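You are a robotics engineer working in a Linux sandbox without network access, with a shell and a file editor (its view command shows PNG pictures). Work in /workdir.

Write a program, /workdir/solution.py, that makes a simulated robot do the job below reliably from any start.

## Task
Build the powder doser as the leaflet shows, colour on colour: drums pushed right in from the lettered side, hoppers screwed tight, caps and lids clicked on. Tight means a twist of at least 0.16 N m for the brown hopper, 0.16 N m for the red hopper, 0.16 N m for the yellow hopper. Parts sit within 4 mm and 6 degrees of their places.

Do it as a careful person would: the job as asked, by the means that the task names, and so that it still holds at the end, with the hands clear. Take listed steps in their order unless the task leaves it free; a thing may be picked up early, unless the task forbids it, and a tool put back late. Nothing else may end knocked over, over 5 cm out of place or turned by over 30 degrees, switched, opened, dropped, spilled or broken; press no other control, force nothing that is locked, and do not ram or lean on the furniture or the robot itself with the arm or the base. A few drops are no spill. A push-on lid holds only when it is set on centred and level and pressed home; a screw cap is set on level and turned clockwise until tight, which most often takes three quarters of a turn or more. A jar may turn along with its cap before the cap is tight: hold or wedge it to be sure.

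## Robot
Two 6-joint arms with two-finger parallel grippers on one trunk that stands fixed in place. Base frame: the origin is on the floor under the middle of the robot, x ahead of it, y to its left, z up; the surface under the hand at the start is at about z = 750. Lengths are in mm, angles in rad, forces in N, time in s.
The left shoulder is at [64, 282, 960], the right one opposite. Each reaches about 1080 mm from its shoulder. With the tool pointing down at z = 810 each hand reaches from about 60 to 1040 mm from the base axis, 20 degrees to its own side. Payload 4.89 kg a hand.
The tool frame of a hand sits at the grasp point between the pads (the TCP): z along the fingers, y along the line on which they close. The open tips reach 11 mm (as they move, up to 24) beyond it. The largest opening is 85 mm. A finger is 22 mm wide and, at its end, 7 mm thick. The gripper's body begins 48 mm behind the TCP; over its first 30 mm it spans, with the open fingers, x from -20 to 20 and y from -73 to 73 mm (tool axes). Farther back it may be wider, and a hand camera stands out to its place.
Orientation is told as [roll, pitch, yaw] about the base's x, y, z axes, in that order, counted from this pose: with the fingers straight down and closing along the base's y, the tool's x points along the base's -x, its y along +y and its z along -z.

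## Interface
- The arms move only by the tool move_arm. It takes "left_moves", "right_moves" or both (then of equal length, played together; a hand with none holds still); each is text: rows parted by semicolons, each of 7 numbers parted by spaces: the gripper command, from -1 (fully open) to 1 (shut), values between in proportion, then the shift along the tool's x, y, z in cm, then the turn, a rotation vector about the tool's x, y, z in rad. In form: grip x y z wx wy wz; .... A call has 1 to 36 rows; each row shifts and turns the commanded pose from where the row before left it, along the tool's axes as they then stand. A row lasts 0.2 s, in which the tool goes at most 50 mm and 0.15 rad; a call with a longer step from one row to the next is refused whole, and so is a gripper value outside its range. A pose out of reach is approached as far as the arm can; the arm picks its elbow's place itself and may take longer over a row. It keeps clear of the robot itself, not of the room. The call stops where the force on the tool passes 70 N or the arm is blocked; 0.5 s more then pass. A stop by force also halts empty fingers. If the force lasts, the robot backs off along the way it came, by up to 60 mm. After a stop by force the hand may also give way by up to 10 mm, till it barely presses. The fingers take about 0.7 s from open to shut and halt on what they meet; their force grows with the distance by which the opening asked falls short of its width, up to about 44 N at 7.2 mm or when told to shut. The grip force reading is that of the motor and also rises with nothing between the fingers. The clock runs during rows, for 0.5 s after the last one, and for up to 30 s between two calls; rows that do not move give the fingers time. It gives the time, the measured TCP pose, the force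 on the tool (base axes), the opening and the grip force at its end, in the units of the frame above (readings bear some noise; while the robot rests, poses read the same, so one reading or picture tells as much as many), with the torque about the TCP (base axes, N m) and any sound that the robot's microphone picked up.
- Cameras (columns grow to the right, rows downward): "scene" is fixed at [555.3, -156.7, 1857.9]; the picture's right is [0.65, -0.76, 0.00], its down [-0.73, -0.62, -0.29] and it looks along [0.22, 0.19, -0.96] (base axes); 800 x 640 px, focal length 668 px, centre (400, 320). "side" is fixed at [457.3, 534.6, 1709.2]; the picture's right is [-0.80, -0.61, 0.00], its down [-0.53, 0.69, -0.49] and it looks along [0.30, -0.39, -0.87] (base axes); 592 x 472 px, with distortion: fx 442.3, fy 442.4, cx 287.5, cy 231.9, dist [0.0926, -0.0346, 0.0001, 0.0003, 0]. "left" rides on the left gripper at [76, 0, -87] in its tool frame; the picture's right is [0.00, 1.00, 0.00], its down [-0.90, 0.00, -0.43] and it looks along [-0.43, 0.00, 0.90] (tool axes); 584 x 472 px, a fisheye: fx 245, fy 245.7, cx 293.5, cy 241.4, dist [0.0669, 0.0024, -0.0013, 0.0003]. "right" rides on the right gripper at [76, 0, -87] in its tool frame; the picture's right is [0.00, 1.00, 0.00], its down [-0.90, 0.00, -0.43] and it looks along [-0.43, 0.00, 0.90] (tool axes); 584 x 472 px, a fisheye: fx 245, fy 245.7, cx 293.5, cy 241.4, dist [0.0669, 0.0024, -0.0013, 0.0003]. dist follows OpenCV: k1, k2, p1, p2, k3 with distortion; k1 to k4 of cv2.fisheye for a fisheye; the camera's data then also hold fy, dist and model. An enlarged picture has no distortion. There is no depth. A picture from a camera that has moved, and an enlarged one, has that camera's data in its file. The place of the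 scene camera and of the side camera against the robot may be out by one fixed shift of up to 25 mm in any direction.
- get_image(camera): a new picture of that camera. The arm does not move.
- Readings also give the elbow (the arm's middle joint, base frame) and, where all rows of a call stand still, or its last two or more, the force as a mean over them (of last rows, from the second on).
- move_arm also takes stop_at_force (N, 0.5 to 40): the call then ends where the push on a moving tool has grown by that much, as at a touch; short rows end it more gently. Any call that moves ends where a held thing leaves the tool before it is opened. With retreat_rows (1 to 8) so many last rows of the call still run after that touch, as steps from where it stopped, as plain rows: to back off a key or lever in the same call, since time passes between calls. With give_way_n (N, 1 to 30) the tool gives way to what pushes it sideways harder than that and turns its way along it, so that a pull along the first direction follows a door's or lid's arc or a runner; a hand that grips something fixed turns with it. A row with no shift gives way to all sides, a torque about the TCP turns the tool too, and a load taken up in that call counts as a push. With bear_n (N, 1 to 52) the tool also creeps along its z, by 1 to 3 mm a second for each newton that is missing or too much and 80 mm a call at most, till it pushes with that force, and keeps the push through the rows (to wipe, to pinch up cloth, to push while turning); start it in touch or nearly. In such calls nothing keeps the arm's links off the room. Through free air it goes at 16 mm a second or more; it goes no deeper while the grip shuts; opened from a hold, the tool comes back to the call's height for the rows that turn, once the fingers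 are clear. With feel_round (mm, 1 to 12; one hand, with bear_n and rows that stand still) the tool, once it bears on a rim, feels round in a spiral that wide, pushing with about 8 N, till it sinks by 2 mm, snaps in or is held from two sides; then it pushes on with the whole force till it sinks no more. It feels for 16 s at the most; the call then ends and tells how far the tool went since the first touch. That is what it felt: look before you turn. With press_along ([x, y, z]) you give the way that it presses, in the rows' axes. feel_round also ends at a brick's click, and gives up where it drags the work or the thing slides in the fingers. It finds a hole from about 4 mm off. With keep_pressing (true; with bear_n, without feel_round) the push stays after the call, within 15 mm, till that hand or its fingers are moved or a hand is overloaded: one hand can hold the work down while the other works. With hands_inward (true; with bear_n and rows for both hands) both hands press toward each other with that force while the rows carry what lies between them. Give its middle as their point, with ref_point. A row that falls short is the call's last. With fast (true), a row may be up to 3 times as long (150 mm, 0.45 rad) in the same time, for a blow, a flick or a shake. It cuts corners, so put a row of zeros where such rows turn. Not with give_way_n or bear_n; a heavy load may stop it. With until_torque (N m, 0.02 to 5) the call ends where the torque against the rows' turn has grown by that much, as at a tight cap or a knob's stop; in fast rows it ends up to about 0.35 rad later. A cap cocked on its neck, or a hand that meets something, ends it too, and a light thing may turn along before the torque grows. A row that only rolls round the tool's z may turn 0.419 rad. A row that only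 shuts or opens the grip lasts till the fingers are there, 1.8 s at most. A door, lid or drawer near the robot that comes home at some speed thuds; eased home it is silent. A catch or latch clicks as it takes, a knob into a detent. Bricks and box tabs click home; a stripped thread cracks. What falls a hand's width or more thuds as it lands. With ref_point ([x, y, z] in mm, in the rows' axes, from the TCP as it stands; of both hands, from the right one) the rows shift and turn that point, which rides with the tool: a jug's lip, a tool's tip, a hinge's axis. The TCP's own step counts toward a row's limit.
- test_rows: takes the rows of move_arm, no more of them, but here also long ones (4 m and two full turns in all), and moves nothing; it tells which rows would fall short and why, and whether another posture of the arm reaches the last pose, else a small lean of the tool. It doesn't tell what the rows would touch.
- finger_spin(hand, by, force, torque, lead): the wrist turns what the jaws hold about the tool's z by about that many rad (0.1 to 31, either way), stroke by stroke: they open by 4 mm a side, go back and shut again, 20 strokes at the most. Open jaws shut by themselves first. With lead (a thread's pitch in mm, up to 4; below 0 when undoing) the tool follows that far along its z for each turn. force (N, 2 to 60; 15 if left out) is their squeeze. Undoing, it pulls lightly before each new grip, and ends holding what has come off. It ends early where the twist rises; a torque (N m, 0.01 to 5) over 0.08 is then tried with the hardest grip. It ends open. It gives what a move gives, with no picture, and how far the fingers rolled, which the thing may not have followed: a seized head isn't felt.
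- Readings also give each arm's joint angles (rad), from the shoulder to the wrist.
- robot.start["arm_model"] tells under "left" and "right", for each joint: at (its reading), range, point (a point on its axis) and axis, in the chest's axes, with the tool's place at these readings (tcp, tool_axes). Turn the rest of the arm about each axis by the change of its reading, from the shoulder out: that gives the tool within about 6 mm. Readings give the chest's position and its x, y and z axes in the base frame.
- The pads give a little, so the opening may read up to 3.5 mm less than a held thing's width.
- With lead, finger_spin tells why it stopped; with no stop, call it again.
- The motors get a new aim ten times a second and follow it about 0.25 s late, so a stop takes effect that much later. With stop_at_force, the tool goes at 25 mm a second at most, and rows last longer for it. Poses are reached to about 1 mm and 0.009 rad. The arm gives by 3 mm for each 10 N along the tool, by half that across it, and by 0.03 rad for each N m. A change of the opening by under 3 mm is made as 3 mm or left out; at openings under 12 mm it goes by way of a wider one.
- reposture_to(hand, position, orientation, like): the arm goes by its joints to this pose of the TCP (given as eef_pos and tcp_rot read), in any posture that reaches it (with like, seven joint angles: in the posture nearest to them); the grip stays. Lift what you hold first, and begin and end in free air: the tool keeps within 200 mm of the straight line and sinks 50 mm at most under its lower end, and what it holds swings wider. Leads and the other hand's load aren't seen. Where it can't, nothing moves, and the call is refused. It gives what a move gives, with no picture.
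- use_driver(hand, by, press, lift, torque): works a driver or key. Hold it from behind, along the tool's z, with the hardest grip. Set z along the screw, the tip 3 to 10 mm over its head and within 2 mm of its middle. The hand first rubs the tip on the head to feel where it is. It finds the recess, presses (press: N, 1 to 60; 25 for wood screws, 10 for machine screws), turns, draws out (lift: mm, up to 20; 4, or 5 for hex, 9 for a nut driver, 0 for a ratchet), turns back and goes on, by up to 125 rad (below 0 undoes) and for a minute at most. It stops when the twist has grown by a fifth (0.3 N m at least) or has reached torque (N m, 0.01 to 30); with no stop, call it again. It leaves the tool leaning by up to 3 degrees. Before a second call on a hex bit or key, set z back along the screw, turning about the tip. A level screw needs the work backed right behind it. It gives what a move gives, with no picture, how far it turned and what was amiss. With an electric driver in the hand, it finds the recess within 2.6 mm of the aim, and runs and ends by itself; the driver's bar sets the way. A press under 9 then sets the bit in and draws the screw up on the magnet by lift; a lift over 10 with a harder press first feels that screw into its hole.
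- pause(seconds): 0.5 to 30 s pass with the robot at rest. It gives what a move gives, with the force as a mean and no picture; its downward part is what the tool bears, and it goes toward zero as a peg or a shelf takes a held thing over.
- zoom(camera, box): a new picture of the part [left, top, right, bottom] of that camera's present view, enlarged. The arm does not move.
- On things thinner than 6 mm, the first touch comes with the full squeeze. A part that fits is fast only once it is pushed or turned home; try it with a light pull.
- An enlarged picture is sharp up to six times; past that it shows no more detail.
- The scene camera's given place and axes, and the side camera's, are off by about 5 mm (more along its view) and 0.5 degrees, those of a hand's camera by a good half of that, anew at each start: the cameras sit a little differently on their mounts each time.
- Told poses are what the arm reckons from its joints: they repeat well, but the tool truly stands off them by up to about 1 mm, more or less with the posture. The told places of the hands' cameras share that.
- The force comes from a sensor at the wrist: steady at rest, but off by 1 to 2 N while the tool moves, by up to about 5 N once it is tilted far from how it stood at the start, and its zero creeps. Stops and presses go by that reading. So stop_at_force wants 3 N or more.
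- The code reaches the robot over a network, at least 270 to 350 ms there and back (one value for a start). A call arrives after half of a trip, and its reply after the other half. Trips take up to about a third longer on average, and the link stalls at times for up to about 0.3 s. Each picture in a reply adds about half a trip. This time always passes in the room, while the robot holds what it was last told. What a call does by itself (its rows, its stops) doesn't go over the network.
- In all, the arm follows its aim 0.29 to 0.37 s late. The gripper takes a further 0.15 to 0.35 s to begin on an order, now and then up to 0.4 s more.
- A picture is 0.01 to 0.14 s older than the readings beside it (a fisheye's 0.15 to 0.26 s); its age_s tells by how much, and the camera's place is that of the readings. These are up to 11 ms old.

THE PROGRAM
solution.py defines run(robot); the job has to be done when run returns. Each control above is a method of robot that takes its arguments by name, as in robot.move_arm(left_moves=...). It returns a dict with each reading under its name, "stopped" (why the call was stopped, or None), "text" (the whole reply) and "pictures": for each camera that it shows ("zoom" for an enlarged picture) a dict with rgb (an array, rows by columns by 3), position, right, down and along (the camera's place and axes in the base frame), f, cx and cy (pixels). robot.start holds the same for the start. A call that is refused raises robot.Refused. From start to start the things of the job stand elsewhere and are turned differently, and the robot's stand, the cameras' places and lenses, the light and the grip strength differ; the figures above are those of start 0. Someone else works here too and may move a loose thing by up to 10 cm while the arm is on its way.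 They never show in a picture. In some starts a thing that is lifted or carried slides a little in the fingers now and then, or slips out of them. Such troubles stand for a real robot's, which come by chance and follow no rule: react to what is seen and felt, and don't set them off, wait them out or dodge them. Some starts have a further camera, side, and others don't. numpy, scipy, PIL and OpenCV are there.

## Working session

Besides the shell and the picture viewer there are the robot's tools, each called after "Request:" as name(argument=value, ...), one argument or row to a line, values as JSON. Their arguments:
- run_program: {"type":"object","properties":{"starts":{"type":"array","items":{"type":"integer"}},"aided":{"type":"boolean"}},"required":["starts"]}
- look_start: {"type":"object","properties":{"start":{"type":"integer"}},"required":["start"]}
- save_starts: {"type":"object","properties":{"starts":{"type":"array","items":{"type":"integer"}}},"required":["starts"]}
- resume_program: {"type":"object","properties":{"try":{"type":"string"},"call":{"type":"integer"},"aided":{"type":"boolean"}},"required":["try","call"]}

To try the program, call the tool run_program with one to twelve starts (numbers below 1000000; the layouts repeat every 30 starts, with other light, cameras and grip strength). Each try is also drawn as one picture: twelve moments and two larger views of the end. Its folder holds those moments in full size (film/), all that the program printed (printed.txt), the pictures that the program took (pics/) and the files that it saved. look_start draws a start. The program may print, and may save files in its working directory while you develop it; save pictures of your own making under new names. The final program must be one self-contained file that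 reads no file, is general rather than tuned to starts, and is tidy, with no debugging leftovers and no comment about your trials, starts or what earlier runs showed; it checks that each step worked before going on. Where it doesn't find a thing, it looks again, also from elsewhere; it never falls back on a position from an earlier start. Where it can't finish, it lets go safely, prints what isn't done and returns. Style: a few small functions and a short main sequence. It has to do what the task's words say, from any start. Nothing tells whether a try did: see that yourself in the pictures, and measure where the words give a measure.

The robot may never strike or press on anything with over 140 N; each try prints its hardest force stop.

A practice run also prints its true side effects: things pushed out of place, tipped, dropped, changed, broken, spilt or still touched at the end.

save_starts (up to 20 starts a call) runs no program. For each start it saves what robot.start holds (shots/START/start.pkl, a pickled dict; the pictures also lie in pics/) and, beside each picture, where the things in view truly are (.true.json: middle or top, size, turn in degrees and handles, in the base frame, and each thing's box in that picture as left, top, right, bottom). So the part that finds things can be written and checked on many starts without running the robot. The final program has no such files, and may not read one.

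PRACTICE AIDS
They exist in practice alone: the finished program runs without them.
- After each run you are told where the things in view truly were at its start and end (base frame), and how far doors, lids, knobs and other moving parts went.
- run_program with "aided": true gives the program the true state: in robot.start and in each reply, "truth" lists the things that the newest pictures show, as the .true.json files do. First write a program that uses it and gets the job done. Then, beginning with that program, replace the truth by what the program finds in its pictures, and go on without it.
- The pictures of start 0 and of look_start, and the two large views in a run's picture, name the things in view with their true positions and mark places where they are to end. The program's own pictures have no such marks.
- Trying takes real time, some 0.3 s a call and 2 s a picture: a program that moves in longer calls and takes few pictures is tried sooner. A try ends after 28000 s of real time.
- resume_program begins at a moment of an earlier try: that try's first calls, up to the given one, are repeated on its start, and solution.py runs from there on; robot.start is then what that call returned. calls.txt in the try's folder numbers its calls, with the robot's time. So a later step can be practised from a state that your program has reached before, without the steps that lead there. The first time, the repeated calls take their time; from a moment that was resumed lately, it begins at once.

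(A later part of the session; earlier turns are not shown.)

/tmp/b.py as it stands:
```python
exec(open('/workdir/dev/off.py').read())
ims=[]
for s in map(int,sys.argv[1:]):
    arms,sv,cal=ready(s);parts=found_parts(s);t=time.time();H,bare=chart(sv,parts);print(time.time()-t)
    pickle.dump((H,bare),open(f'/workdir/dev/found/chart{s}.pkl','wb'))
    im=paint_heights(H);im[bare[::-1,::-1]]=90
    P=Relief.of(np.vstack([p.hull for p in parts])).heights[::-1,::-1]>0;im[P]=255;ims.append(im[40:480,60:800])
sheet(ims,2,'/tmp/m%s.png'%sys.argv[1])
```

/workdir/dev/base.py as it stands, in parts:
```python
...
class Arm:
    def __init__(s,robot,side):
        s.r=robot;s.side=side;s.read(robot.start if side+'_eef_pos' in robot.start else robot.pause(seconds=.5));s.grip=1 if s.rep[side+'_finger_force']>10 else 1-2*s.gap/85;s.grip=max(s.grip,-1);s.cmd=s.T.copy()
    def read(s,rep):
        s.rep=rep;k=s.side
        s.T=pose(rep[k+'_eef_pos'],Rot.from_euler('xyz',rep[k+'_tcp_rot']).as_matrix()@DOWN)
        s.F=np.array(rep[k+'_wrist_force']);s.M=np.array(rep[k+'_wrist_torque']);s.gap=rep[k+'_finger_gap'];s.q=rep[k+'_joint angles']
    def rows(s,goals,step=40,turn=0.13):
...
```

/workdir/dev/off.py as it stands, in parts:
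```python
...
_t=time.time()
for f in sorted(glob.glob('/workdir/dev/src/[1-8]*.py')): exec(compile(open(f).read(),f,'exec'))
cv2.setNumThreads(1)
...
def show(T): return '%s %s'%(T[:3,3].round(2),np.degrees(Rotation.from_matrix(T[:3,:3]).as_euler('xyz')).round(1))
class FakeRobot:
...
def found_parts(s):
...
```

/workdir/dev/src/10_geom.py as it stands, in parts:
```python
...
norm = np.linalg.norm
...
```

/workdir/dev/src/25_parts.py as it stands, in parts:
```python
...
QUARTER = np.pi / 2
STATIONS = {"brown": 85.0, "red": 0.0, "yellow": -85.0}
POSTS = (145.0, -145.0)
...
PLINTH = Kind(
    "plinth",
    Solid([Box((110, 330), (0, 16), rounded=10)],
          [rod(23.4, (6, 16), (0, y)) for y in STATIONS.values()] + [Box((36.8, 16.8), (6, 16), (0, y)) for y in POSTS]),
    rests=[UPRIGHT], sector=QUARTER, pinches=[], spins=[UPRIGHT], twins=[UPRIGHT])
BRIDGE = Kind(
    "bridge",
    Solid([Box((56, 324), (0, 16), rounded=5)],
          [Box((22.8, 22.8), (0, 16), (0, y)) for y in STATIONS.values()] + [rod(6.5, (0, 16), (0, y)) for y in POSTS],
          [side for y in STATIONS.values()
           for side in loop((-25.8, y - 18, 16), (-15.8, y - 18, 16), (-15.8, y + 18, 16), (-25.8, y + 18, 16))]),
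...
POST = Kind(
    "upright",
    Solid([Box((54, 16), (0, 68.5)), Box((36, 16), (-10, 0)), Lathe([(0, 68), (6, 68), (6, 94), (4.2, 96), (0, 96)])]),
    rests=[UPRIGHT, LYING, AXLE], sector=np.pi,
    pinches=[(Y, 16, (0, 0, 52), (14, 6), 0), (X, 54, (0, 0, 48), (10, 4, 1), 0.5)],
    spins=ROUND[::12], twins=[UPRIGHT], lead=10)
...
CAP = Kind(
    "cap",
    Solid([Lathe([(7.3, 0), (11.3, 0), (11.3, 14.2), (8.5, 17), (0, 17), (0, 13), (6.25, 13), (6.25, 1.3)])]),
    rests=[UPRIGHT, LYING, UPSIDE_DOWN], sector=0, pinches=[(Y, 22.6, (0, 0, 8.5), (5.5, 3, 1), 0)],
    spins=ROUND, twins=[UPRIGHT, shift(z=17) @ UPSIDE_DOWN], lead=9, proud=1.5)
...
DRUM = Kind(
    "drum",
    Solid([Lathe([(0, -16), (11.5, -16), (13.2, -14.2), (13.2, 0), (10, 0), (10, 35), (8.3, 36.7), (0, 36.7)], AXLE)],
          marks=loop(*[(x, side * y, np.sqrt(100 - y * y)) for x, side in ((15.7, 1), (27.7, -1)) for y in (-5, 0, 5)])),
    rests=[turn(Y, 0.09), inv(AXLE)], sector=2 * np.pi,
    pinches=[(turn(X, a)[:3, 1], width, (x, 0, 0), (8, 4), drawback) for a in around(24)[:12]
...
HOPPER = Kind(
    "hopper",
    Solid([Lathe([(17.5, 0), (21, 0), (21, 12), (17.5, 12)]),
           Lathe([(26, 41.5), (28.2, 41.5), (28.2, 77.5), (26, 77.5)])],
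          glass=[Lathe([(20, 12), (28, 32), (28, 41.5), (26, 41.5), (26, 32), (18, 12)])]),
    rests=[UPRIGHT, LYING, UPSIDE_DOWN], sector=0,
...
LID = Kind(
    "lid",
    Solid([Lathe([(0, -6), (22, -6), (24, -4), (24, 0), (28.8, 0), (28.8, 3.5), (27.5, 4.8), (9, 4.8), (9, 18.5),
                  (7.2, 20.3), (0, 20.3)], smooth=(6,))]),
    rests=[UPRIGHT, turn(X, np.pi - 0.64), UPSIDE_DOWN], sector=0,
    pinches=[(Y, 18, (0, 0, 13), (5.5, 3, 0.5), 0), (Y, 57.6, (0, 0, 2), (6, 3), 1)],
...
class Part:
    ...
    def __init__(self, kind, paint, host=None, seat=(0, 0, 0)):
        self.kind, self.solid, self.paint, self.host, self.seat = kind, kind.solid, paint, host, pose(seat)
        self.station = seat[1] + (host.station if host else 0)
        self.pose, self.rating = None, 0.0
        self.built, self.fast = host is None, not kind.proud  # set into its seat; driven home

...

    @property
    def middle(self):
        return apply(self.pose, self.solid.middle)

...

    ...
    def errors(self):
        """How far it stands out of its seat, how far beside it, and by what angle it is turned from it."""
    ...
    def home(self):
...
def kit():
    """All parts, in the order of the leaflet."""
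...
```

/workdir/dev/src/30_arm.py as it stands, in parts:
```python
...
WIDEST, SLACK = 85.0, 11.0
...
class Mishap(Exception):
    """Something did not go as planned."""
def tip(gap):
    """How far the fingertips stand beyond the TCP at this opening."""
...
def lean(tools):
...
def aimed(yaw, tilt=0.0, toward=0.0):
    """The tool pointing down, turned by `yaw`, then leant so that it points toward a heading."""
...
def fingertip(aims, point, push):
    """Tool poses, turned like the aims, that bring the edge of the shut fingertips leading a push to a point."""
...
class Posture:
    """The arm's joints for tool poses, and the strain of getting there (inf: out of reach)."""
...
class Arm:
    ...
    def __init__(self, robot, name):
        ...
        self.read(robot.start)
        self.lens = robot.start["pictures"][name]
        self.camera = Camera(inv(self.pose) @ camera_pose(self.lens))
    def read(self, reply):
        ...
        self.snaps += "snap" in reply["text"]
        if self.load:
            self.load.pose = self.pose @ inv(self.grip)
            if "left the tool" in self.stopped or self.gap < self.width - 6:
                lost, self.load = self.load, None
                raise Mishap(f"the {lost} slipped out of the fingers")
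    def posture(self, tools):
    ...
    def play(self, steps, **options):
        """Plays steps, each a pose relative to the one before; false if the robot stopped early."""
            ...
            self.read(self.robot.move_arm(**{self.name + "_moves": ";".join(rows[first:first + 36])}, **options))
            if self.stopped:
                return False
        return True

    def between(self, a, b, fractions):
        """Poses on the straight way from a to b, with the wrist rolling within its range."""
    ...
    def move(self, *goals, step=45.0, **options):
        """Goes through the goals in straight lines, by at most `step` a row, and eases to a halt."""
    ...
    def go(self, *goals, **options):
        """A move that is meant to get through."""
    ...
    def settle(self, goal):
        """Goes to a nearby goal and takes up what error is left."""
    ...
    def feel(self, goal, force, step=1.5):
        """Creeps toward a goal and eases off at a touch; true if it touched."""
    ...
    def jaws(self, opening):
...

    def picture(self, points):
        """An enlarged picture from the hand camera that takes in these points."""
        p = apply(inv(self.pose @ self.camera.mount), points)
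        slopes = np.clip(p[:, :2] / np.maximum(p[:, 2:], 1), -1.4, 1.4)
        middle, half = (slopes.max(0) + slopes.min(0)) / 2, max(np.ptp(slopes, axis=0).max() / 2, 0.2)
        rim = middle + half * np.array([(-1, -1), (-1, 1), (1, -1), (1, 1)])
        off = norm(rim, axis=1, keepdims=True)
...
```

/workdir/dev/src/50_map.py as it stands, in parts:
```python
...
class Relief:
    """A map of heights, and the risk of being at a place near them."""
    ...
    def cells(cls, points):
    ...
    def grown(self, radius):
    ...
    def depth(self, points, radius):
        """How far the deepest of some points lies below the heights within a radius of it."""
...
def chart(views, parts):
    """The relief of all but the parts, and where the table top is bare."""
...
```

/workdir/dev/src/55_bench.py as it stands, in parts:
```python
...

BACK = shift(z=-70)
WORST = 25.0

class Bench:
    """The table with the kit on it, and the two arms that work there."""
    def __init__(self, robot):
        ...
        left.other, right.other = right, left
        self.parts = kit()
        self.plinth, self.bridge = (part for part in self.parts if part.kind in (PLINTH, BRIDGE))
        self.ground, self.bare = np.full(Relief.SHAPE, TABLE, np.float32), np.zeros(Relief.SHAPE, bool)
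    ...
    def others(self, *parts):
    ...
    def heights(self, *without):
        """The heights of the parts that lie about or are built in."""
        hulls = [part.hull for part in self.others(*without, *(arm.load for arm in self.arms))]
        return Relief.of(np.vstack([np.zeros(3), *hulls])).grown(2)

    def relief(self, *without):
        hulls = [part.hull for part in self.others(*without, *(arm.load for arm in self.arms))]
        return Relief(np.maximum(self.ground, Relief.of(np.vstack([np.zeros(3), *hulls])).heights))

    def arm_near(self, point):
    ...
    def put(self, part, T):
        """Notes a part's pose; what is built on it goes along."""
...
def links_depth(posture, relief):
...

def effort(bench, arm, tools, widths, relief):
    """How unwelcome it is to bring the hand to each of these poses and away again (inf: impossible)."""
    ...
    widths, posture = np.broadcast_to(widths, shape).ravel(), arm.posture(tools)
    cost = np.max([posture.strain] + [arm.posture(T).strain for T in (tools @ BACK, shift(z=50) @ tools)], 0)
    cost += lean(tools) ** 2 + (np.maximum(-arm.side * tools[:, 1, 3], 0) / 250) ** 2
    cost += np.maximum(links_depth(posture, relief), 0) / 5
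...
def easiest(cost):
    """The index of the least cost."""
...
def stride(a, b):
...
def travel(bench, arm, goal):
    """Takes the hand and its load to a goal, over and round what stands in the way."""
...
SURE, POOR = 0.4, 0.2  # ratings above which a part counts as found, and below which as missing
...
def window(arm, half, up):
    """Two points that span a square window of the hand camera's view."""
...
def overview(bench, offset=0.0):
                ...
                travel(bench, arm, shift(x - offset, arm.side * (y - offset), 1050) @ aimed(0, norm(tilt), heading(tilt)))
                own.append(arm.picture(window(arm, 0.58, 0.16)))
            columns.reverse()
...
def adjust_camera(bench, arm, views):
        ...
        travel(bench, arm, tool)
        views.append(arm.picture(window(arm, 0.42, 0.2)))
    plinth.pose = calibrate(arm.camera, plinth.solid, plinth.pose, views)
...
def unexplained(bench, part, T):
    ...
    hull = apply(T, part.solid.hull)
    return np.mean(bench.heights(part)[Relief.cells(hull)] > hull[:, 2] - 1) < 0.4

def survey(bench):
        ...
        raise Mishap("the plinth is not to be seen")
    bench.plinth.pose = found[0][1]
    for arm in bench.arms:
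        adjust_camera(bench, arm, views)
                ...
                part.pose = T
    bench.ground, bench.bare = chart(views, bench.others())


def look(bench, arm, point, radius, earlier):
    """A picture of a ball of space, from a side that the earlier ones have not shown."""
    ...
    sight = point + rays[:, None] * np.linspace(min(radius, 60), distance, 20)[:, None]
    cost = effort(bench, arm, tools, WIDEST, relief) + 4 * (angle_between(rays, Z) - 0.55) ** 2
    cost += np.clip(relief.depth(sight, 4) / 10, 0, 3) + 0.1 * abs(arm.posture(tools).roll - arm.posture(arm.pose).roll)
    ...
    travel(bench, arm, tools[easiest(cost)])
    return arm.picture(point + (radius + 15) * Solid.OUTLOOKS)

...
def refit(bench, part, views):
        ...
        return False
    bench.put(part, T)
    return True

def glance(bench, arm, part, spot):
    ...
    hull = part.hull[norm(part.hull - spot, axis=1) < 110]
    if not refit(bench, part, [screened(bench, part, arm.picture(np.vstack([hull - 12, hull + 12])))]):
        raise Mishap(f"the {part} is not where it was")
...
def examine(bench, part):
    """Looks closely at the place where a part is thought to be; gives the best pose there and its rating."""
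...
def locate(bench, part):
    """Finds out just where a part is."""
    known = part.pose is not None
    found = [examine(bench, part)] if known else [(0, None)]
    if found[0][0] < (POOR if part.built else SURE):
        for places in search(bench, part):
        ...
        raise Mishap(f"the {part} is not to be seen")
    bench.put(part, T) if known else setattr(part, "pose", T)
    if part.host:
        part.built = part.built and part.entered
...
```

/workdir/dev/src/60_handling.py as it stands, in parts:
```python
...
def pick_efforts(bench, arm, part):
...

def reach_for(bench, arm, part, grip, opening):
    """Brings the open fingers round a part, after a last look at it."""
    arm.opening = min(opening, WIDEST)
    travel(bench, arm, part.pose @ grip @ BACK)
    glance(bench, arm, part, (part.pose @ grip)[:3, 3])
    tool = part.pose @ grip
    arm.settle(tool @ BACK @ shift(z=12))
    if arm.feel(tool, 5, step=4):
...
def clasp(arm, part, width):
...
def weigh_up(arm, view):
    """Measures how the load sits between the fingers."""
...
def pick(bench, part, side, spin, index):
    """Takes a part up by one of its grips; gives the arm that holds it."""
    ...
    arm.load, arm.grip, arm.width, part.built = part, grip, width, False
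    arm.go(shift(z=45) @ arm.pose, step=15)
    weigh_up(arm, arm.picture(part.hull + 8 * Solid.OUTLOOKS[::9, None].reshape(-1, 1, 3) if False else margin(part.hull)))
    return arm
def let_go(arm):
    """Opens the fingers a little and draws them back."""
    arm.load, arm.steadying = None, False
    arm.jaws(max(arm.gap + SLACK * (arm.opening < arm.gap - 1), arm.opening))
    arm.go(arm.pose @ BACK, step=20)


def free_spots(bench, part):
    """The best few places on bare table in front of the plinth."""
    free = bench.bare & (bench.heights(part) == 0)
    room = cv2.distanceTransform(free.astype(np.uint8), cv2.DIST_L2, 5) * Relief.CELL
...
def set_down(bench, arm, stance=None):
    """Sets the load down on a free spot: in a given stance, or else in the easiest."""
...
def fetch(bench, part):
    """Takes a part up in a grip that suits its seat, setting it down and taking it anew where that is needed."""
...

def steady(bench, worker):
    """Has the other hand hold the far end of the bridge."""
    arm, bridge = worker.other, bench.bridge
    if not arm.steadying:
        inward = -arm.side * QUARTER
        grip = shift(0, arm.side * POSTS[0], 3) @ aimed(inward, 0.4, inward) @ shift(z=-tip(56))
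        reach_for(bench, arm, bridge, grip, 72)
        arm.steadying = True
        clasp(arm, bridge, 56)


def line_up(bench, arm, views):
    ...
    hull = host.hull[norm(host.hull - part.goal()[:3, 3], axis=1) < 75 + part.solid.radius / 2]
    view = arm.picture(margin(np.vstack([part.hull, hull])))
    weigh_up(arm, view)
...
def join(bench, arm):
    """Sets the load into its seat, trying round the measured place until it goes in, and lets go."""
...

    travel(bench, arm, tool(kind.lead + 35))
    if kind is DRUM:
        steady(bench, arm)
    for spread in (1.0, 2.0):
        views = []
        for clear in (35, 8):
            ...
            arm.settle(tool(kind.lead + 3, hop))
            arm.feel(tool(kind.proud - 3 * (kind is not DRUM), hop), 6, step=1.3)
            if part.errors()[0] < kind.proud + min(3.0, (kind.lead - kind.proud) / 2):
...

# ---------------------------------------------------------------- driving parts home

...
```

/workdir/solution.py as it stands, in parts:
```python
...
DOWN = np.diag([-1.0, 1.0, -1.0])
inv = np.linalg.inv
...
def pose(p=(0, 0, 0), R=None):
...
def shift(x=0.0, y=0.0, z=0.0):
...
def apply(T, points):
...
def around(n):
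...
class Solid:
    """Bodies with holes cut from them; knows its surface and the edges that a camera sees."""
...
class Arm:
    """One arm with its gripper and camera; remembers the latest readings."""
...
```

```bash
cd /workdir; python - <<'E'
def sub(p,*pairs):
    s=open(p).read()
    for a,b in zip(pairs[::2],pairs[1::2]):
        assert a in s,(p,a)
        s=s.replace(a,b)
    open(p,'w').write(s)
D='/workdir/dev/src/'
sub(D+'30_arm.py',
'''    def picture(self, points):
        """An enlarged picture from the hand camera that takes in these points."""''','''    def picture(self, points, margin=12.0):
        """An enlarged picture from the hand camera that takes in these points."""''',
'''        middle, half = (slopes.max(0) + slopes.min(0)) / 2, max(np.ptp(slopes, axis=0).max() / 2, 0.2)
''','''        middle = (slopes.max(0) + slopes.min(0)) / 2
        half = max(np.ptp(slopes, axis=0).max() / 2 + margin / np.median(p[:, 2]), 0.2)
''',
'''        if self.load:
            self.load.pose = self.pose @ inv(self.grip)
            if "left the tool" in self.stopped or self.gap < self.width - 6:
''','''        if self.load:
            self.load.pose = self.pose @ inv(self.grip)
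            if self.gap < self.width - 6:
''',
'''            if self.stopped:
                return False
''','''            if "left the tool" in self.stopped:
                self.read(self.robot.pause(seconds=1))
                raise Mishap(f"something slipped in the {self.name} hand")
            if self.stopped:
                return False
''')
sub(D+'55_bench.py',
'BACK = shift(z=-70)\n','CLEAR = 50.0  # how far the hand stands off before and after a touch\n',
'def effort(bench, arm, tools, widths, relief):','def effort(bench, arm, tools, widths, relief, clear=CLEAR):',
'''    cost = np.max([posture.strain] + [arm.posture(T).strain for T in (tools @ BACK, shift(z=50) @ tools)], 0)
''','''    away = tools @ shift(z=-clear), shift(z=0.8 * clear) @ tools
    cost = np.max([posture.strain] + [arm.posture(T).strain for T in away], 0)
''',
'arm.picture(window(arm, 0.58, 0.16))','arm.picture(window(arm, 0.58, 0.16), 0)',
'arm.picture(window(arm, 0.42, 0.2))','arm.picture(window(arm, 0.42, 0.2), 0)',
'effort(bench, arm, tools, WIDEST, relief) + 4','effort(bench, arm, tools, WIDEST, relief, 10) + 4',
'arm.picture(point + (radius + 15) * Solid.OUTLOOKS)','arm.picture(point + radius * Solid.OUTLOOKS)',
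'arm.picture(np.vstack([hull - 12, hull + 12]))','arm.picture(hull)',
'(POOR if part.built else SURE)','(POOR if part.built and part.host else SURE)',
'''        return Relief.of(np.vstack([np.zeros(3), *hulls])).grown(2)

    def relief(self, *without):
        hulls = [part.hull for part in self.others(*without, *(arm.load for arm in self.arms))]
        return Relief(np.maximum(self.ground, Relief.of(np.vstack([np.zeros(3), *hulls])).heights))
''','''        return Relief.of(np.vstack([np.zeros(3), *hulls]))

    def relief(self, *without):
        return Relief(np.maximum(self.ground, self.heights(*without).heights))
''',
'bench.heights(part)[Relief.cells(hull)]','bench.heights(part).grown(2)[Relief.cells(hull)]',
'''    bench.put(part, T) if known else setattr(part, "pose", T)
''','''    bench.put(part, T)
''',
'''    known = part.pose is not None
    found = [examine(bench, part)] if known else [(0, None)]
''','''    found = [(0, None) if part.pose is None else examine(bench, part)]
''')
sub(D+'25_parts.py','''    @property
    def entered(self):''','''    def sink(self, out=0.0):
        """Takes it to have been driven in till it stands so far out."""
        self.pose = pose((out - self.errors()[0]) * self.way_out) @ self.pose

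    @property
    def entered(self):''')
sub(D+'60_handling.py',
'def reach_for(bench, arm, part, grip, opening):','def reach_for(bench, arm, part, grip, opening, clear=CLEAR):',
'''"""Brings the open fingers round a part, after a last look at it."""''','''"""Brings the fingers to a pose in a part's frame, after a last look at the part."""''',
'travel(bench, arm, part.pose @ grip @ BACK)','travel(bench, arm, part.pose @ grip @ shift(z=-clear))',
'arm.settle(tool @ BACK @ shift(z=12))','arm.settle(tool @ shift(z=5 - clear))',
'arm.picture(part.hull + 8 * Solid.OUTLOOKS[::9, None].reshape(-1, 1, 3) if False else margin(part.hull))','arm.picture(part.hull)',
'arm.go(shift(z=45) @ arm.pose, step=15)\n    weigh','arm.go(shift(z=40) @ arm.pose, step=15)\n    weigh',
'''    arm.go(arm.pose @ BACK, step=20)


def free''','''    arm.move(arm.pose @ shift(z=-CLEAR), step=20)


def free''',
'(bench.heights(part) == 0)','(bench.heights(part).grown(4) == 0)',
'arm.picture(margin(np.vstack([part.hull, hull])))','arm.picture(np.vstack([part.hull, hull]))',
'hop), 6, step=1.3)','hop), 4 if kind is DRUM else 6, step=1.3)')
s=open(D+'60_handling.py').read()
s=s[:s.index('# ---------------------------------------------------------------- driving parts home')]
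open(D+'60_handling.py','w').write(s)
E
cat > dev/src/65_finish.py <<'E'
# ---------------------------------------------------------------- driving parts home

UPRIGHT_AIMS = np.array([aimed(yaw) for yaw in around(12)])


def press(bench, arm, part):
    """Clicks a cap or a lid on with the shut fingertips."""
    tools = fingertip(UPRIGHT_AIMS, part.middle + (part.solid.high - part.solid.middle + 6) * Z, -Z)
    tool, snaps = tools[easiest(effort(bench, arm, tools, 0, bench.relief(), 18))], arm.snaps
    reach_for(bench, arm, part, inv(part.pose) @ tool, 0, 18)
    start = arm.pose
    if arm.feel(shift(z=-14) @ start, 4):
        for force in (28, 50):
            if arm.snaps == snaps:
                arm.play([np.eye(4)] * 8, bear_n=force)
    arm.move(shift(z=30) @ arm.pose, step=10)
    part.fast = part.fast or arm.snaps > snaps


def screw(bench, arm, part):
    """Screws a hopper tight while the other hand holds the bridge."""
    tools = pose(apply(part.pose, 58 * Z)) @ UPRIGHT_AIMS @ shift(z=-tip(56))
    tool = tools[easiest(effort(bench, arm, tools, 56, bench.relief(part)))]
    steady(bench, arm, tool)
    reach_for(bench, arm, part, inv(part.pose) @ tool, 67)
    for _ in range(4):
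        arm.read(arm.robot.finger_spin(hand=arm.name, by=7, force=30, torque=0.3, lead=3))
        if arm.stopped:
            break
    part.fast, arm.opening = "torque asked" in arm.stopped, arm.gap
    part.sink()
    let_go(arm)


def pinch(bench, arm, part):
    """Slides a drum home by closing the fingers across its knob and the back of its housing."""
    housing, span = part.host, 60.2
    grip = part.seat @ shift(span / 2 - 16, 0, -6) @ aimed(-arm.side * QUARTER) @ shift(z=-tip(span))
    steady(bench, arm, housing.pose @ grip)
    reach_for(bench, arm, housing, shift(x=-max(part.errors()[0] / 2 - 1, 0)) @ grip, WIDEST)
    arm.go(housing.pose @ grip, step=2)
    for opening in (76, 68, 0):
        arm.jaws(opening)
    part.fast = abs(arm.gap - span) < 2
    part.sink(arm.gap - span)
    let_go(arm)


def poke(bench, arm, part):
    """Pushes a drum home with a fingertip, where its hopper is in the way of a pinch."""
    housing, before = part.host, shift(x=-part.errors()[0] - 8)
    aims = np.array([aimed(yaw, 0.8) for yaw in (0, np.pi)])
    grips = part.seat @ fingertip(aims, -16 * X, X)
    grip = grips[easiest(effort(bench, arm, housing.pose @ before @ grips, 0, bench.relief(part)))]
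    steady(bench, arm, housing.pose @ before @ grip)
    reach_for(bench, arm, housing, before @ grip, 0)
    arm.feel(housing.pose @ shift(x=0.7) @ grip, 4, step=1)
    part.fast = True
    part.sink()
    let_go(arm)


def drive_home(bench, part):
    """Finishes a joint that needs more than setting in."""
    arm = bench.arms[int(part.station < 0)] if part.station else bench.arm_near(part.middle)
    covered = any(other.built and other.host is part.host and other is not part for other in bench.parts)
    {CAP: press, LID: press, HOPPER: screw, DRUM: poke if covered else pinch}[part.kind](bench, arm, part)


# ---------------------------------------------------------------- making room to work

FARTHEST_PULL = 46


def drag(bench, part, distance):
    """Pulls the plinth or the bridge toward the robot by a fingertip in its middle hole."""
    wall = 22.3 if part.kind is PLINTH else 11.4
    aims = np.array([aimed(yaw, tilt) for yaw in (0, np.pi) for tilt in (0.5, 0.65, 0.8)])
    grips = fingertip(aims, np.array([7 - wall, 0, 9]), -Z)
    above = shift(z=14) @ grips
    side, index = easiest(np.array([effort(bench, arm, part.pose @ above, 0, bench.relief()) for arm in bench.arms]))
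    arm = bench.arms[side]
    reach_for(bench, arm, part, above[index], 0)
    if not arm.feel(part.pose @ grips[index], 5):
        start = arm.pose
        arm.move(shift(x=-distance - 4) @ start, step=3, stop_at_force=35)
        arm.move(shift(x=3) @ arm.pose, step=3)
        bench.put(part, shift(x=min(arm.pose[0, 3] - start[0, 3] + 2, 0)) @ part.pose)
    arm.go(shift(z=40) @ arm.pose, step=15)


def clear_way(bench, part, distance):
    """Sets aside the loose parts that lie where the plinth or the bridge is to be pulled."""
    path = Relief.of(np.vstack([part.hull, part.hull - (distance + 4) * X])).grown(4)
    for other in bench.others(bench.plinth, bench.bridge):
        if other.kind is not POST and path[Relief.cells(other.hull)].any():
            locate(bench, other)
            choice = easiest(np.array([pick_efforts(bench, arm, other) for arm in bench.arms]))
            set_down(bench, pick(bench, other, *choice))


def strain_at(bench, part, pull):
    """How hard it would be, after such a pull, to take up the bridge or to work on top of the doser."""
    trial = copy(part)
    trial.pose = shift(x=-pull) @ part.pose
    if part.kind is BRIDGE:
        grips, widths, drawbacks = part.kind.grips
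        relief = bench.relief(part)
        return min((effort(bench, arm, trial.pose @ grips, widths, relief) + drawbacks).min() for arm in bench.arms) / 3
    tools = np.array([trial.pose @ pose((0, y, 285), DOWN) for y in STATIONS.values()])
    left, right = (arm.posture(tools).strain for arm in bench.arms)
    return max(left[0], min(left[1], right[1]), right[2])


def draw_near(bench, part, nearest):
    """Pulls the plinth or the bridge within reach, but not nearer than `nearest`; true once no pull is needed."""
    pulls = np.arange(max(part.pose[0, 3] - nearest, 0), -4, -4).clip(0)
    strains = np.array([strain_at(bench, part, pull) for pull in pulls]).clip(0.5, 9)
    distance = pulls[np.flatnonzero(strains == strains.min())[-1 if strains.min() < 9 else 0]]
    if distance < 5 or strains[-1] < 0.8:
        return True
    clear_way(bench, part, distance)
    drag(bench, part, distance)
    locate(bench, part)
    return False


E
cat > dev/src/70_task.py <<'E'
# ---------------------------------------------------------------- the job


def free_hands(bench, after_mishap=False):
    """Lets go of the bridge and sets down what is held; after a mishap, draws back from whatever was touched."""
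    for arm in sorted(bench.arms, key=lambda arm: not arm.steadying):
        if arm.load:
            weigh_up(arm, arm.picture(arm.load.hull))
            set_down(bench, arm)
        elif arm.steadying or (after_mishap and stride(arm.pose, arm.rest) > 30):
            let_go(arm)


def persist(bench, step, *arguments, tries=9):
    """Repeats a step until it finds nothing left to do, and gets clear after each mishap."""
    troubled = False
    for _ in range(tries):
        try:
            free_hands(bench, troubled)
            troubled = False
            if step(bench, *arguments):
                return True
        except (Mishap, bench.refusal) as mishap:
            print(f"Trying again: {mishap}")
            troubled = True
    return False


def relocate(bench, part):
    """Finds a part anew, beginning with the plinth and going up through its hosts."""
    if part.host:
        relocate(bench, part.host)
    locate(bench, part)


def advance(bench, part):
    """Looks at a part and takes it one step nearer its seat; true once it is seen to be home."""
    if not part.host.rating:
        relocate(bench, part.host)
    if not part.host.built:
        return advance(bench, part.host) and False
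    locate(bench, part)
    if part.home:
        return True
    if part.built and part.kind.proud:
        drive_home(bench, part)
    else:
        join(bench, fetch(bench, part))
    return False


def prepare(bench):
    """Surveys the table and brings the plinth and the bridge within reach."""
    if not persist(bench, survey, tries=2):
        return False
    persist(bench, draw_near, bench.plinth, bench.plinth.pose[0, 3] - FARTHEST_PULL, tries=4)
    if persist(bench, lambda _: locate(bench, bench.bridge) or True, tries=2):
        persist(bench, draw_near, bench.bridge, bench.plinth.pose[0, 3] + 100, tries=4)
    return True


def withdraw(bench):
    for arm in bench.arms:
        arm.opening = WIDEST
        travel(bench, arm, arm.rest)
    return True


def run(robot):
    bench = Bench(robot)
    if prepare(bench):
        for part in bench.parts[1:]:
            part.done = persist(bench, advance, part)
            if not part.built:
                break
        for part in bench.parts:
            if part.kind is DRUM and part.built:
                part.done = persist(bench, advance, part)
    persist(bench, withdraw, tries=4)
    undone = [str(part) for part in bench.parts[1:] if not part.done]
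    print("Not done: " + ", ".join(undone) if undone else "The doser is built.")
E
python - <<'E'
def sub(p,*pairs):
    s=open(p).read()
    for a,b in zip(pairs[::2],pairs[1::2]):
        assert a in s,(p,a)
        s=s.replace(a,b)
    open(p,'w').write(s)
D='/workdir/dev/src/'
sub(D+'60_handling.py','''def steady(bench, worker):
    """Has the other hand hold the far end of the bridge."""
    arm, bridge = worker.other, bench.bridge
    if not arm.steadying:
        inward = -arm.side * QUARTER
        grip = shift(0, arm.side * POSTS[0], 3) @ aimed(inward, 0.4, inward) @ shift(z=-tip(56))
        reach_for(bench, arm, bridge, grip, 72)
        arm.steadying = True
        clasp(arm, bridge, 56)
''','''def steady(bench, worker, tool):
    """Brings one hand near a pose, and has the other hold the far end of the bridge."""
    travel(bench, worker, tool @ shift(z=-CLEAR))
    arm, inward = worker.other, worker.side * QUARTER
    grip = shift(0, arm.side * POSTS[0], 3) @ aimed(inward, 0.4, inward) @ shift(z=-tip(56))
    worker.staying = True
    try:
        reach_for(bench, arm, bench.bridge, grip, 72)
    finally:
        worker.staying = False
    arm.staying = True
    clasp(arm, bench.bridge, 56)
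''','''    travel(bench, arm, tool(kind.lead + 35))
    if kind is DRUM:
        steady(bench, arm)
''','''    if kind is DRUM:
        steady(bench, arm, tool(kind.lead + 35))
    travel(bench, arm, tool(kind.lead + 35))
''')
for f in ('30_arm.py','55_bench.py','60_handling.py','70_task.py'):
    s=open(D+f).read().replace('.steadying','.staying');open(D+f,'w').write(s)
sub(D+'55_bench.py','''        self.parts = kit()
''','''        self.parts, self.refusal = kit(), robot.Refused
''','''    bench.ground, bench.bare = chart(views, bench.others())
''','''    bench.ground, bench.bare = chart(views, bench.others())
    return True
''','''    bench.plinth.pose = found[0][1]
''','''    bench.plinth.rating, bench.plinth.pose = found[0]
''')
sub(D+'25_parts.py','self.pose, self.rating = None, 0.0','self.pose, self.rating, self.done = None, 0.0, False')
sub(D+'65_finish.py','''    trial = copy(part)
    trial.pose = shift(x=-pull) @ part.pose
''','''    pulled = shift(x=-pull) @ part.pose
''','trial.pose','pulled')
open('/workdir/dev/sub.py','w').write('''D='/workdir/dev/src/'
def sub(p,*pairs):
    p=p if p.startswith('/') else D+p
    s=open(p).read()
    for a,b in zip(pairs[::2],pairs[1::2]):
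        assert a in s,(p,a)
        s=s.replace(a,b)
    open(p,'w').write(s)
''')
E
cat > dev/build.py <<'E'
import glob,sys
pat='/workdir/dev/src/[1-8]*.py' if 'final' in sys.argv else '/workdir/dev/src/*.py'
s=''.join(open(f).read().rstrip('\n')+'\n\n\n' for f in sorted(glob.glob(pat))).rstrip('\n')+'\n'
compile(s,'solution.py','exec');open('/workdir/solution.py','w').write(s);print(len(s.splitlines()),'lines')
E
grep -n "heard" -r runs/009_start14/calls.txt | head -3; head -c 900 runs/017_start14/calls.txt; ls runs/017_start14 runs/023_start0
```

```text
1 2.0 s move_arm
2 5.4 s move_arm
3 6.7 s move_arm
4 9.3 s move_arm
5 11.4 s move_arm
6 14.4 s move_arm
7 15.9 s move_arm
8 18.7 s move_arm
9 20.7 s move_arm
10 22.6 s move_arm
11 25.7 s move_arm
12 27.0 s move_arm
13 29.4 s move_arm
14 31.5 s move_arm
15 34.6 s move_arm
16 36.1 s move_arm
17 39.2 s move_arm
18 40.7 s move_arm
19 42.7 s move_arm
20 46.4 s move_arm
21 47.9 s move_arm
22 49.8 s move_arm
23 51.5 s move_arm
24 53.9 s move_arm
25 55.4 s move_arm
26 58.1 s move_arm
27 60.1 s move_arm
28 61.8 s move_arm
29 63.9 s move_arm
30 68.6 s move_arm
31 69.9 s move_arm
32 72.3 s move_arm
33 74.4 s move_arm
34 77.6 s move_arm
35 79.1 s move_arm
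36 82.1 s move_arm
37 83.4 s move_arm
38 85.3 s move_arm
39 88.8 s move_arm
40 90.2 s move_arm
41 92.1 s move_arm
42 93.8 s move_arm
43 96.2 s move_arm
44 97.7 s move_arm
45 100.5 s move_arm
46 102.4 s move_arm
47 104.1 s move_arm
48 106.8 s move_aruns/017_start14:
calls.txt
film
film.png
pics
printed.txt
solution.py

runs/023_start0:
calls.txt
film
film.png
pics
printed.txt
solution.py
```

```bash
cd /workdir; cat > dev/mock.py <<'E'
exec(open('/workdir/dev/off.py').read())
import traceback
class Refused(Exception): pass
class Mock:
    Refused=Refused
    def __init__(s,start):
        s.start=FakeRobot(start).start;s.state={k:v for k,v in s.start.items() if k!='pictures'};s.calls=s.rows=s.pics=0;s.stop={'left':0,'right':0}
    def reply(s,**k): s.calls+=1;return {**s.state,'stopped':None,'text':'',**k}
    def move_arm(s,left_moves=None,right_moves=None,**o):
        n='left' if left_moves else 'right';T=pose(s.state[n+'_eef_pos'],Rotation.from_euler('xyz',s.state[n+'_tcp_rot']).as_matrix()@DOWN)
        for row in (left_moves or right_moves).split(';'):
            v=np.array(row.split(),float);assert norm(v[1:4])<=5 and norm(v[4:])<=.15,v;s.rows+=1
            T=T@pose(v[1:4]*10,Rotation.from_rotvec(v[4:]).as_matrix())
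            if not np.isfinite(Posture(1 if n=='left' else -1,T).strain): print('   !unreachable row',n,show(T))
        s.state[n+'_eef_pos']=T[:3,3];s.state[n+'_tcp_rot']=Rotation.from_matrix(T[:3,:3]@DOWN.T).as_euler('xyz')
        g=(1-v[0])*42.5
        if g>1: s.stop[n]=0
        s.state[n+'_finger_gap']=max(g,s.stop[n])
        return s.reply(text='snap' if 'bear_n' in o else '')
    def finger_spin(s,**k): return s.reply(stopped='torque asked')
class Dummy:
    def __init__(s,arm): s.eye=(arm.pose@arm.camera.mount)[:3,3]
    def behind(s,x): return s
def _pic(arm,points,margin=12): arm.robot.pics+=1;return Dummy(arm)
Arm.picture=_pic
def refit(*a): return True
def weigh_up(*a): pass
def examine(bench,part):
    arm,views=bench.arm_near(part.middle),[]
    for _ in range(2): views.append(look(bench,arm,part.middle,part.solid.radius,views))
    return .6,part.pose
_clasp=clasp
def clasp(arm,part,width): arm.robot.stop[arm.name]=width;_clasp(arm,part,width)
_pinch=pinch
def pinch(bench,arm,part): _pinch(bench,arm,part);part.fast=True;part.sink()
def _feel(arm,goal,force,step=1.5):
    f=sys._getframe(1).f_code.co_name
    if f=='set_down': goal=shift(z=12)@goal
    if f=='join' and arm.load.kind is not DRUM: goal=shift(z=3)@goal
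    if f=='press': goal=shift(z=7)@goal
    arm.move(goal,step=step);return f in('set_down','press','join')
Arm.feel=_feel
_easiest=easiest
LOG=[]
def easiest(cost):
    f=sys._getframe(1).f_code.co_name
    if f!='look' or cost.min()>4.5: LOG.append('%s %.1f'%(f,cost.min()))
    return _easiest(cost)
_pick=pick
def pick(bench,part,*c):
    arm=_pick(bench,part,*c);LOG.append('[%s w%.0f l%.2f]'%(arm.name[0],arm.width,lean(arm.pose)));return arm
_go=Arm.go
def go(arm,*goals,**o):
    if sys._getframe(1).f_code.co_name=='travel':
        l=sys._getframe(1).f_locals;r=[arm.pose,*goals];way=np.vstack([arm.between(a,b,np.linspace(0,1,30)) for a,b in zip(r,r[1:])])
        d=l['relief'].depth(apply(way,l['points']),4).max();k=links_depth(arm.posture(way),l['relief']).max()
        if d>-5 or k>0: LOG.append('!route(%s %.0f %.0f)'%(sys._getframe(2).f_code.co_name,d,k))
    _go(arm,*goals,**o)
Arm.go=go
_drag=drag
def drag(b,p,d): LOG.append('DRAG %s %.0f'%(p,d));_drag(b,p,d)
_persist=persist
def persist(bench,step,*a,**k):
    r=_persist(bench,step,*a,**k)
    t=' '.join(LOG)
    if t and (VERBOSE or '!' in t or 'DRAG' in t or 'look' in t or not r or max([float(x) for x in t.split() if x.replace('.','').isdigit()])>2.5): print('  ',a[0] if a else '',r,t)
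    LOG.clear();return r
def survey(bench):
    found=found_parts(START);bench.ground,bench.bare=pickle.load(open(f'/workdir/dev/found/chart{START}.pkl','rb'))
    for key in {(p.kind,p.paint) for p in bench.parts}:
        A=sorted([p for p in bench.parts if (p.kind,p.paint)==key],key=lambda p:p.station);B=sorted([p for p in found if (p.kind,p.paint)==key],key=lambda p:p.pose[1,3])
        for a,b in zip(A,B): a.pose=b.pose;a.rating=.5
    for arm in bench.arms: arm.move(arm.rest)
    return True
VERBOSE='v' in sys.argv
for START in [int(a) for a in sys.argv[1:] if a!='v']:
    r=Mock(START);t=time.time();print('START',START);run(r);print('  calls',r.calls,'rows',r.rows,'pics',r.pics,'cpu %.0f'%(time.time()-t))
E
export OMP_NUM_THREADS=1; (python /tmp/b.py 0 1 2 4 8 >/dev/null & python /tmp/b.py 9 12 13 14 19 > /dev/null; wait); timeout 500 python dev/mock.py v 14 2>&1 | tail -50
```

```text
START 14
   cup True plan 0.0 [l w53 l0.02] join 0.0
   cup True plan 0.0 [l w53 l0.01] join 0.0
   cup True plan 0.0 [r w53 l0.03] join 0.0
   upright True plan 0.0 [l w16 l0.01] join 0.0
   upright True plan 0.0 [r w16 l0.00] join 0.0
   bridge True plan 1.4 [l w56 l0.01] join 0.1
   cap True plan 0.6 [l w23 l0.02] join 0.4 press 0.0
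   cap True plan 0.4 [r w23 l0.01] join 0.4 press 0.0
   red housing True plan 0.2 [l w44 l0.00] join 0.0
   brown housing True plan 0.4 [l w44 l0.01] join 0.1
   yellow housing True plan 0.5 [r w44 l0.01] join 0.1
   drum True plan 1.5 [r w26 l0.20] join 0.9
   drum True plan 0.8 [l w26 l0.01] join 0.8
   drum True plan 1.2 [r w26 l0.25] join 0.9
   red hopper True plan 2.1 [r w56 l0.52] join 1.4 screw 0.0
   brown hopper True plan 2.5 [l w56 l0.29] join 2.5 screw 0.0
   yellow hopper True plan 0.9 [r w56 l0.80] join 0.3 screw 0.0
   red lid True plan 0.0 [l w18 l0.01] join 0.0 press 0.0
   brown lid True plan 0.1 [l w18 l0.36] join 0.0 press 0.0
   yellow lid True plan 0.0 [r w18 l0.01] join 0.0 press 0.0
The doser is built.
  calls 495 rows 4136 pics 210 cpu 19
```

```bash
cd /workdir; export OMP_NUM_THREADS=1; (timeout 550 python dev/mock.py 0 1 2 4 8 > /tmp/o1 2>&1 & timeout 550 python dev/mock.py 9 12 13 19 > /tmp/o2 2>&1; wait); cat /tmp/o1 /tmp/o2 | cut -c1-260
```

```text
START 0
   plinth True clear_way 0.1 [l w44 l0.00] set_down 0.0 DRAG plinth 46 drag 0.3
   bridge True DRAG bridge 62 drag 0.3 !route(look 5 -137)
   brown hopper True plan 3.8 [l w56 l0.54] join 2.5 screw 0.0
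The doser is built.
  calls 525 rows 4460 pics 220 cpu 20
START 1
The doser is built.
  calls 497 rows 4322 pics 210 cpu 19
START 2
   plinth True DRAG plinth 26 drag 0.3
   bridge True DRAG bridge 36 drag 0.3
   drum True plan 11.2 [r w20 l0.27] set_down 0.0 plan 7.3 [r w26 l0.20] set_down 0.0 plan 4.4 [l w26 l0.44] join 3.9
   drum True plan 13.9 [r w26 l0.34] set_down 0.1 plan 10.4 [r w26 l0.28] set_down 0.0 plan 7.5 [r w26 l0.20] set_down 0.0 plan 4.7 [l w26 l0.44] join 4.2
   red hopper True plan 3.0 [r w56 l0.03] join 2.5 screw 0.0
   brown hopper True plan 3.5 [l w56 l0.56] join 1.7 screw 0.3
The doser is built.
  calls 581 rows 5003 pics 236 cpu 22
START 4
   plinth True clear_way 0.0 [l w53 l0.02] set_down 0.0 DRAG plinth 34 drag 0.3
   bridge True DRAG bridge 43 drag 0.3
   !unreachable row left [973.71 531.81 900.  ] [179.3  14.4 112. ]
   drum True plan 4.9 [r w20 l0.33] set_down 0.1 plan 0.8 [l w26 l0.09] join 0.8
   brown hopper True plan 6.9 [l w56 l0.65] join 0.6 screw 0.0
The doser is built.
  calls 538 rows 4559 pics 224 cpu 20
START 8
   drum True plan 14.3 [r w26 l0.13] set_down 0.1 plan 11.3 [r w26 l0.28] set_down 0.0 plan 8.4 [r w26 l0.20] set_down 0.1 plan 5.3 [r w26 l0.70] join 4.1
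   drum True plan 14.5 [l w26 l0.12] set_down 0.1 plan 11.6 [l w26 l0.28] set_down 0.0 plan 8.7 [l w26 l0.20] set_down 0.0 plan 5.7 [l w26 l0.70] join 4.5
The doser is built.
  calls 579 rows 4822 pics 234 cpu 22
START 9
   bridge True DRAG bridge 10 drag 0.3
   cap True plan 6.1 [r w23 l0.26] set_down 0.0 plan 2.5 [r w23 l0.79] join 1.3 press 0.0
The doser is built.
  calls 518 rows 4397 pics 217 cpu 21
START 12
   bridge True DRAG bridge 7 drag 0.3
   red housing True plan 3.5 [r w44 l0.52] set_down 0.3 plan 0.2 [l w44 l0.00] join 0.0
   drum True plan 8.5 [l w26 l0.27] join 0.9
   red hopper True plan 2.6 [r w56 l0.26] join 2.5 screw 0.0
   brown hopper True plan 4.0 [l w56 l0.52] join 2.5 screw 0.0
The doser is built.
  calls 516 rows 4361 pics 217 cpu 20
START 13
   cap True plan 14.6 [l w23 l0.80] set_down 0.6 plan 2.5 [l w23 l0.79] join 1.3 press 0.0
   drum True plan 11.0 [r w26 l0.25] set_down 0.1 plan 7.3 [l w26 l0.20] set_down 0.0 plan 5.3 [r w26 l0.44] join 4.0
The doser is built.
  calls 533 rows 4459 pics 222 cpu 20
START 19
   plinth True DRAG plinth 42 drag 0.3
   bridge True DRAG bridge 39 drag 0.3
   bridge True plan 3.5 [r w56 l0.26] join 0.1
   cap True plan 6.6 [l w23 l0.50] join 0.7 press 0.0
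   red hopper True plan 2.5 [r w56 l0.26] join 2.5 !route(join 7 -80) screw 0.2
   brown hopper True plan 6.1 [l w78 l0.24] set_down 0.1 plan 1.3 [r w56 l0.79] join 0.7 screw 0.3
The doser is built.
  calls 533 rows 4652 pics 220 cpu 20
```

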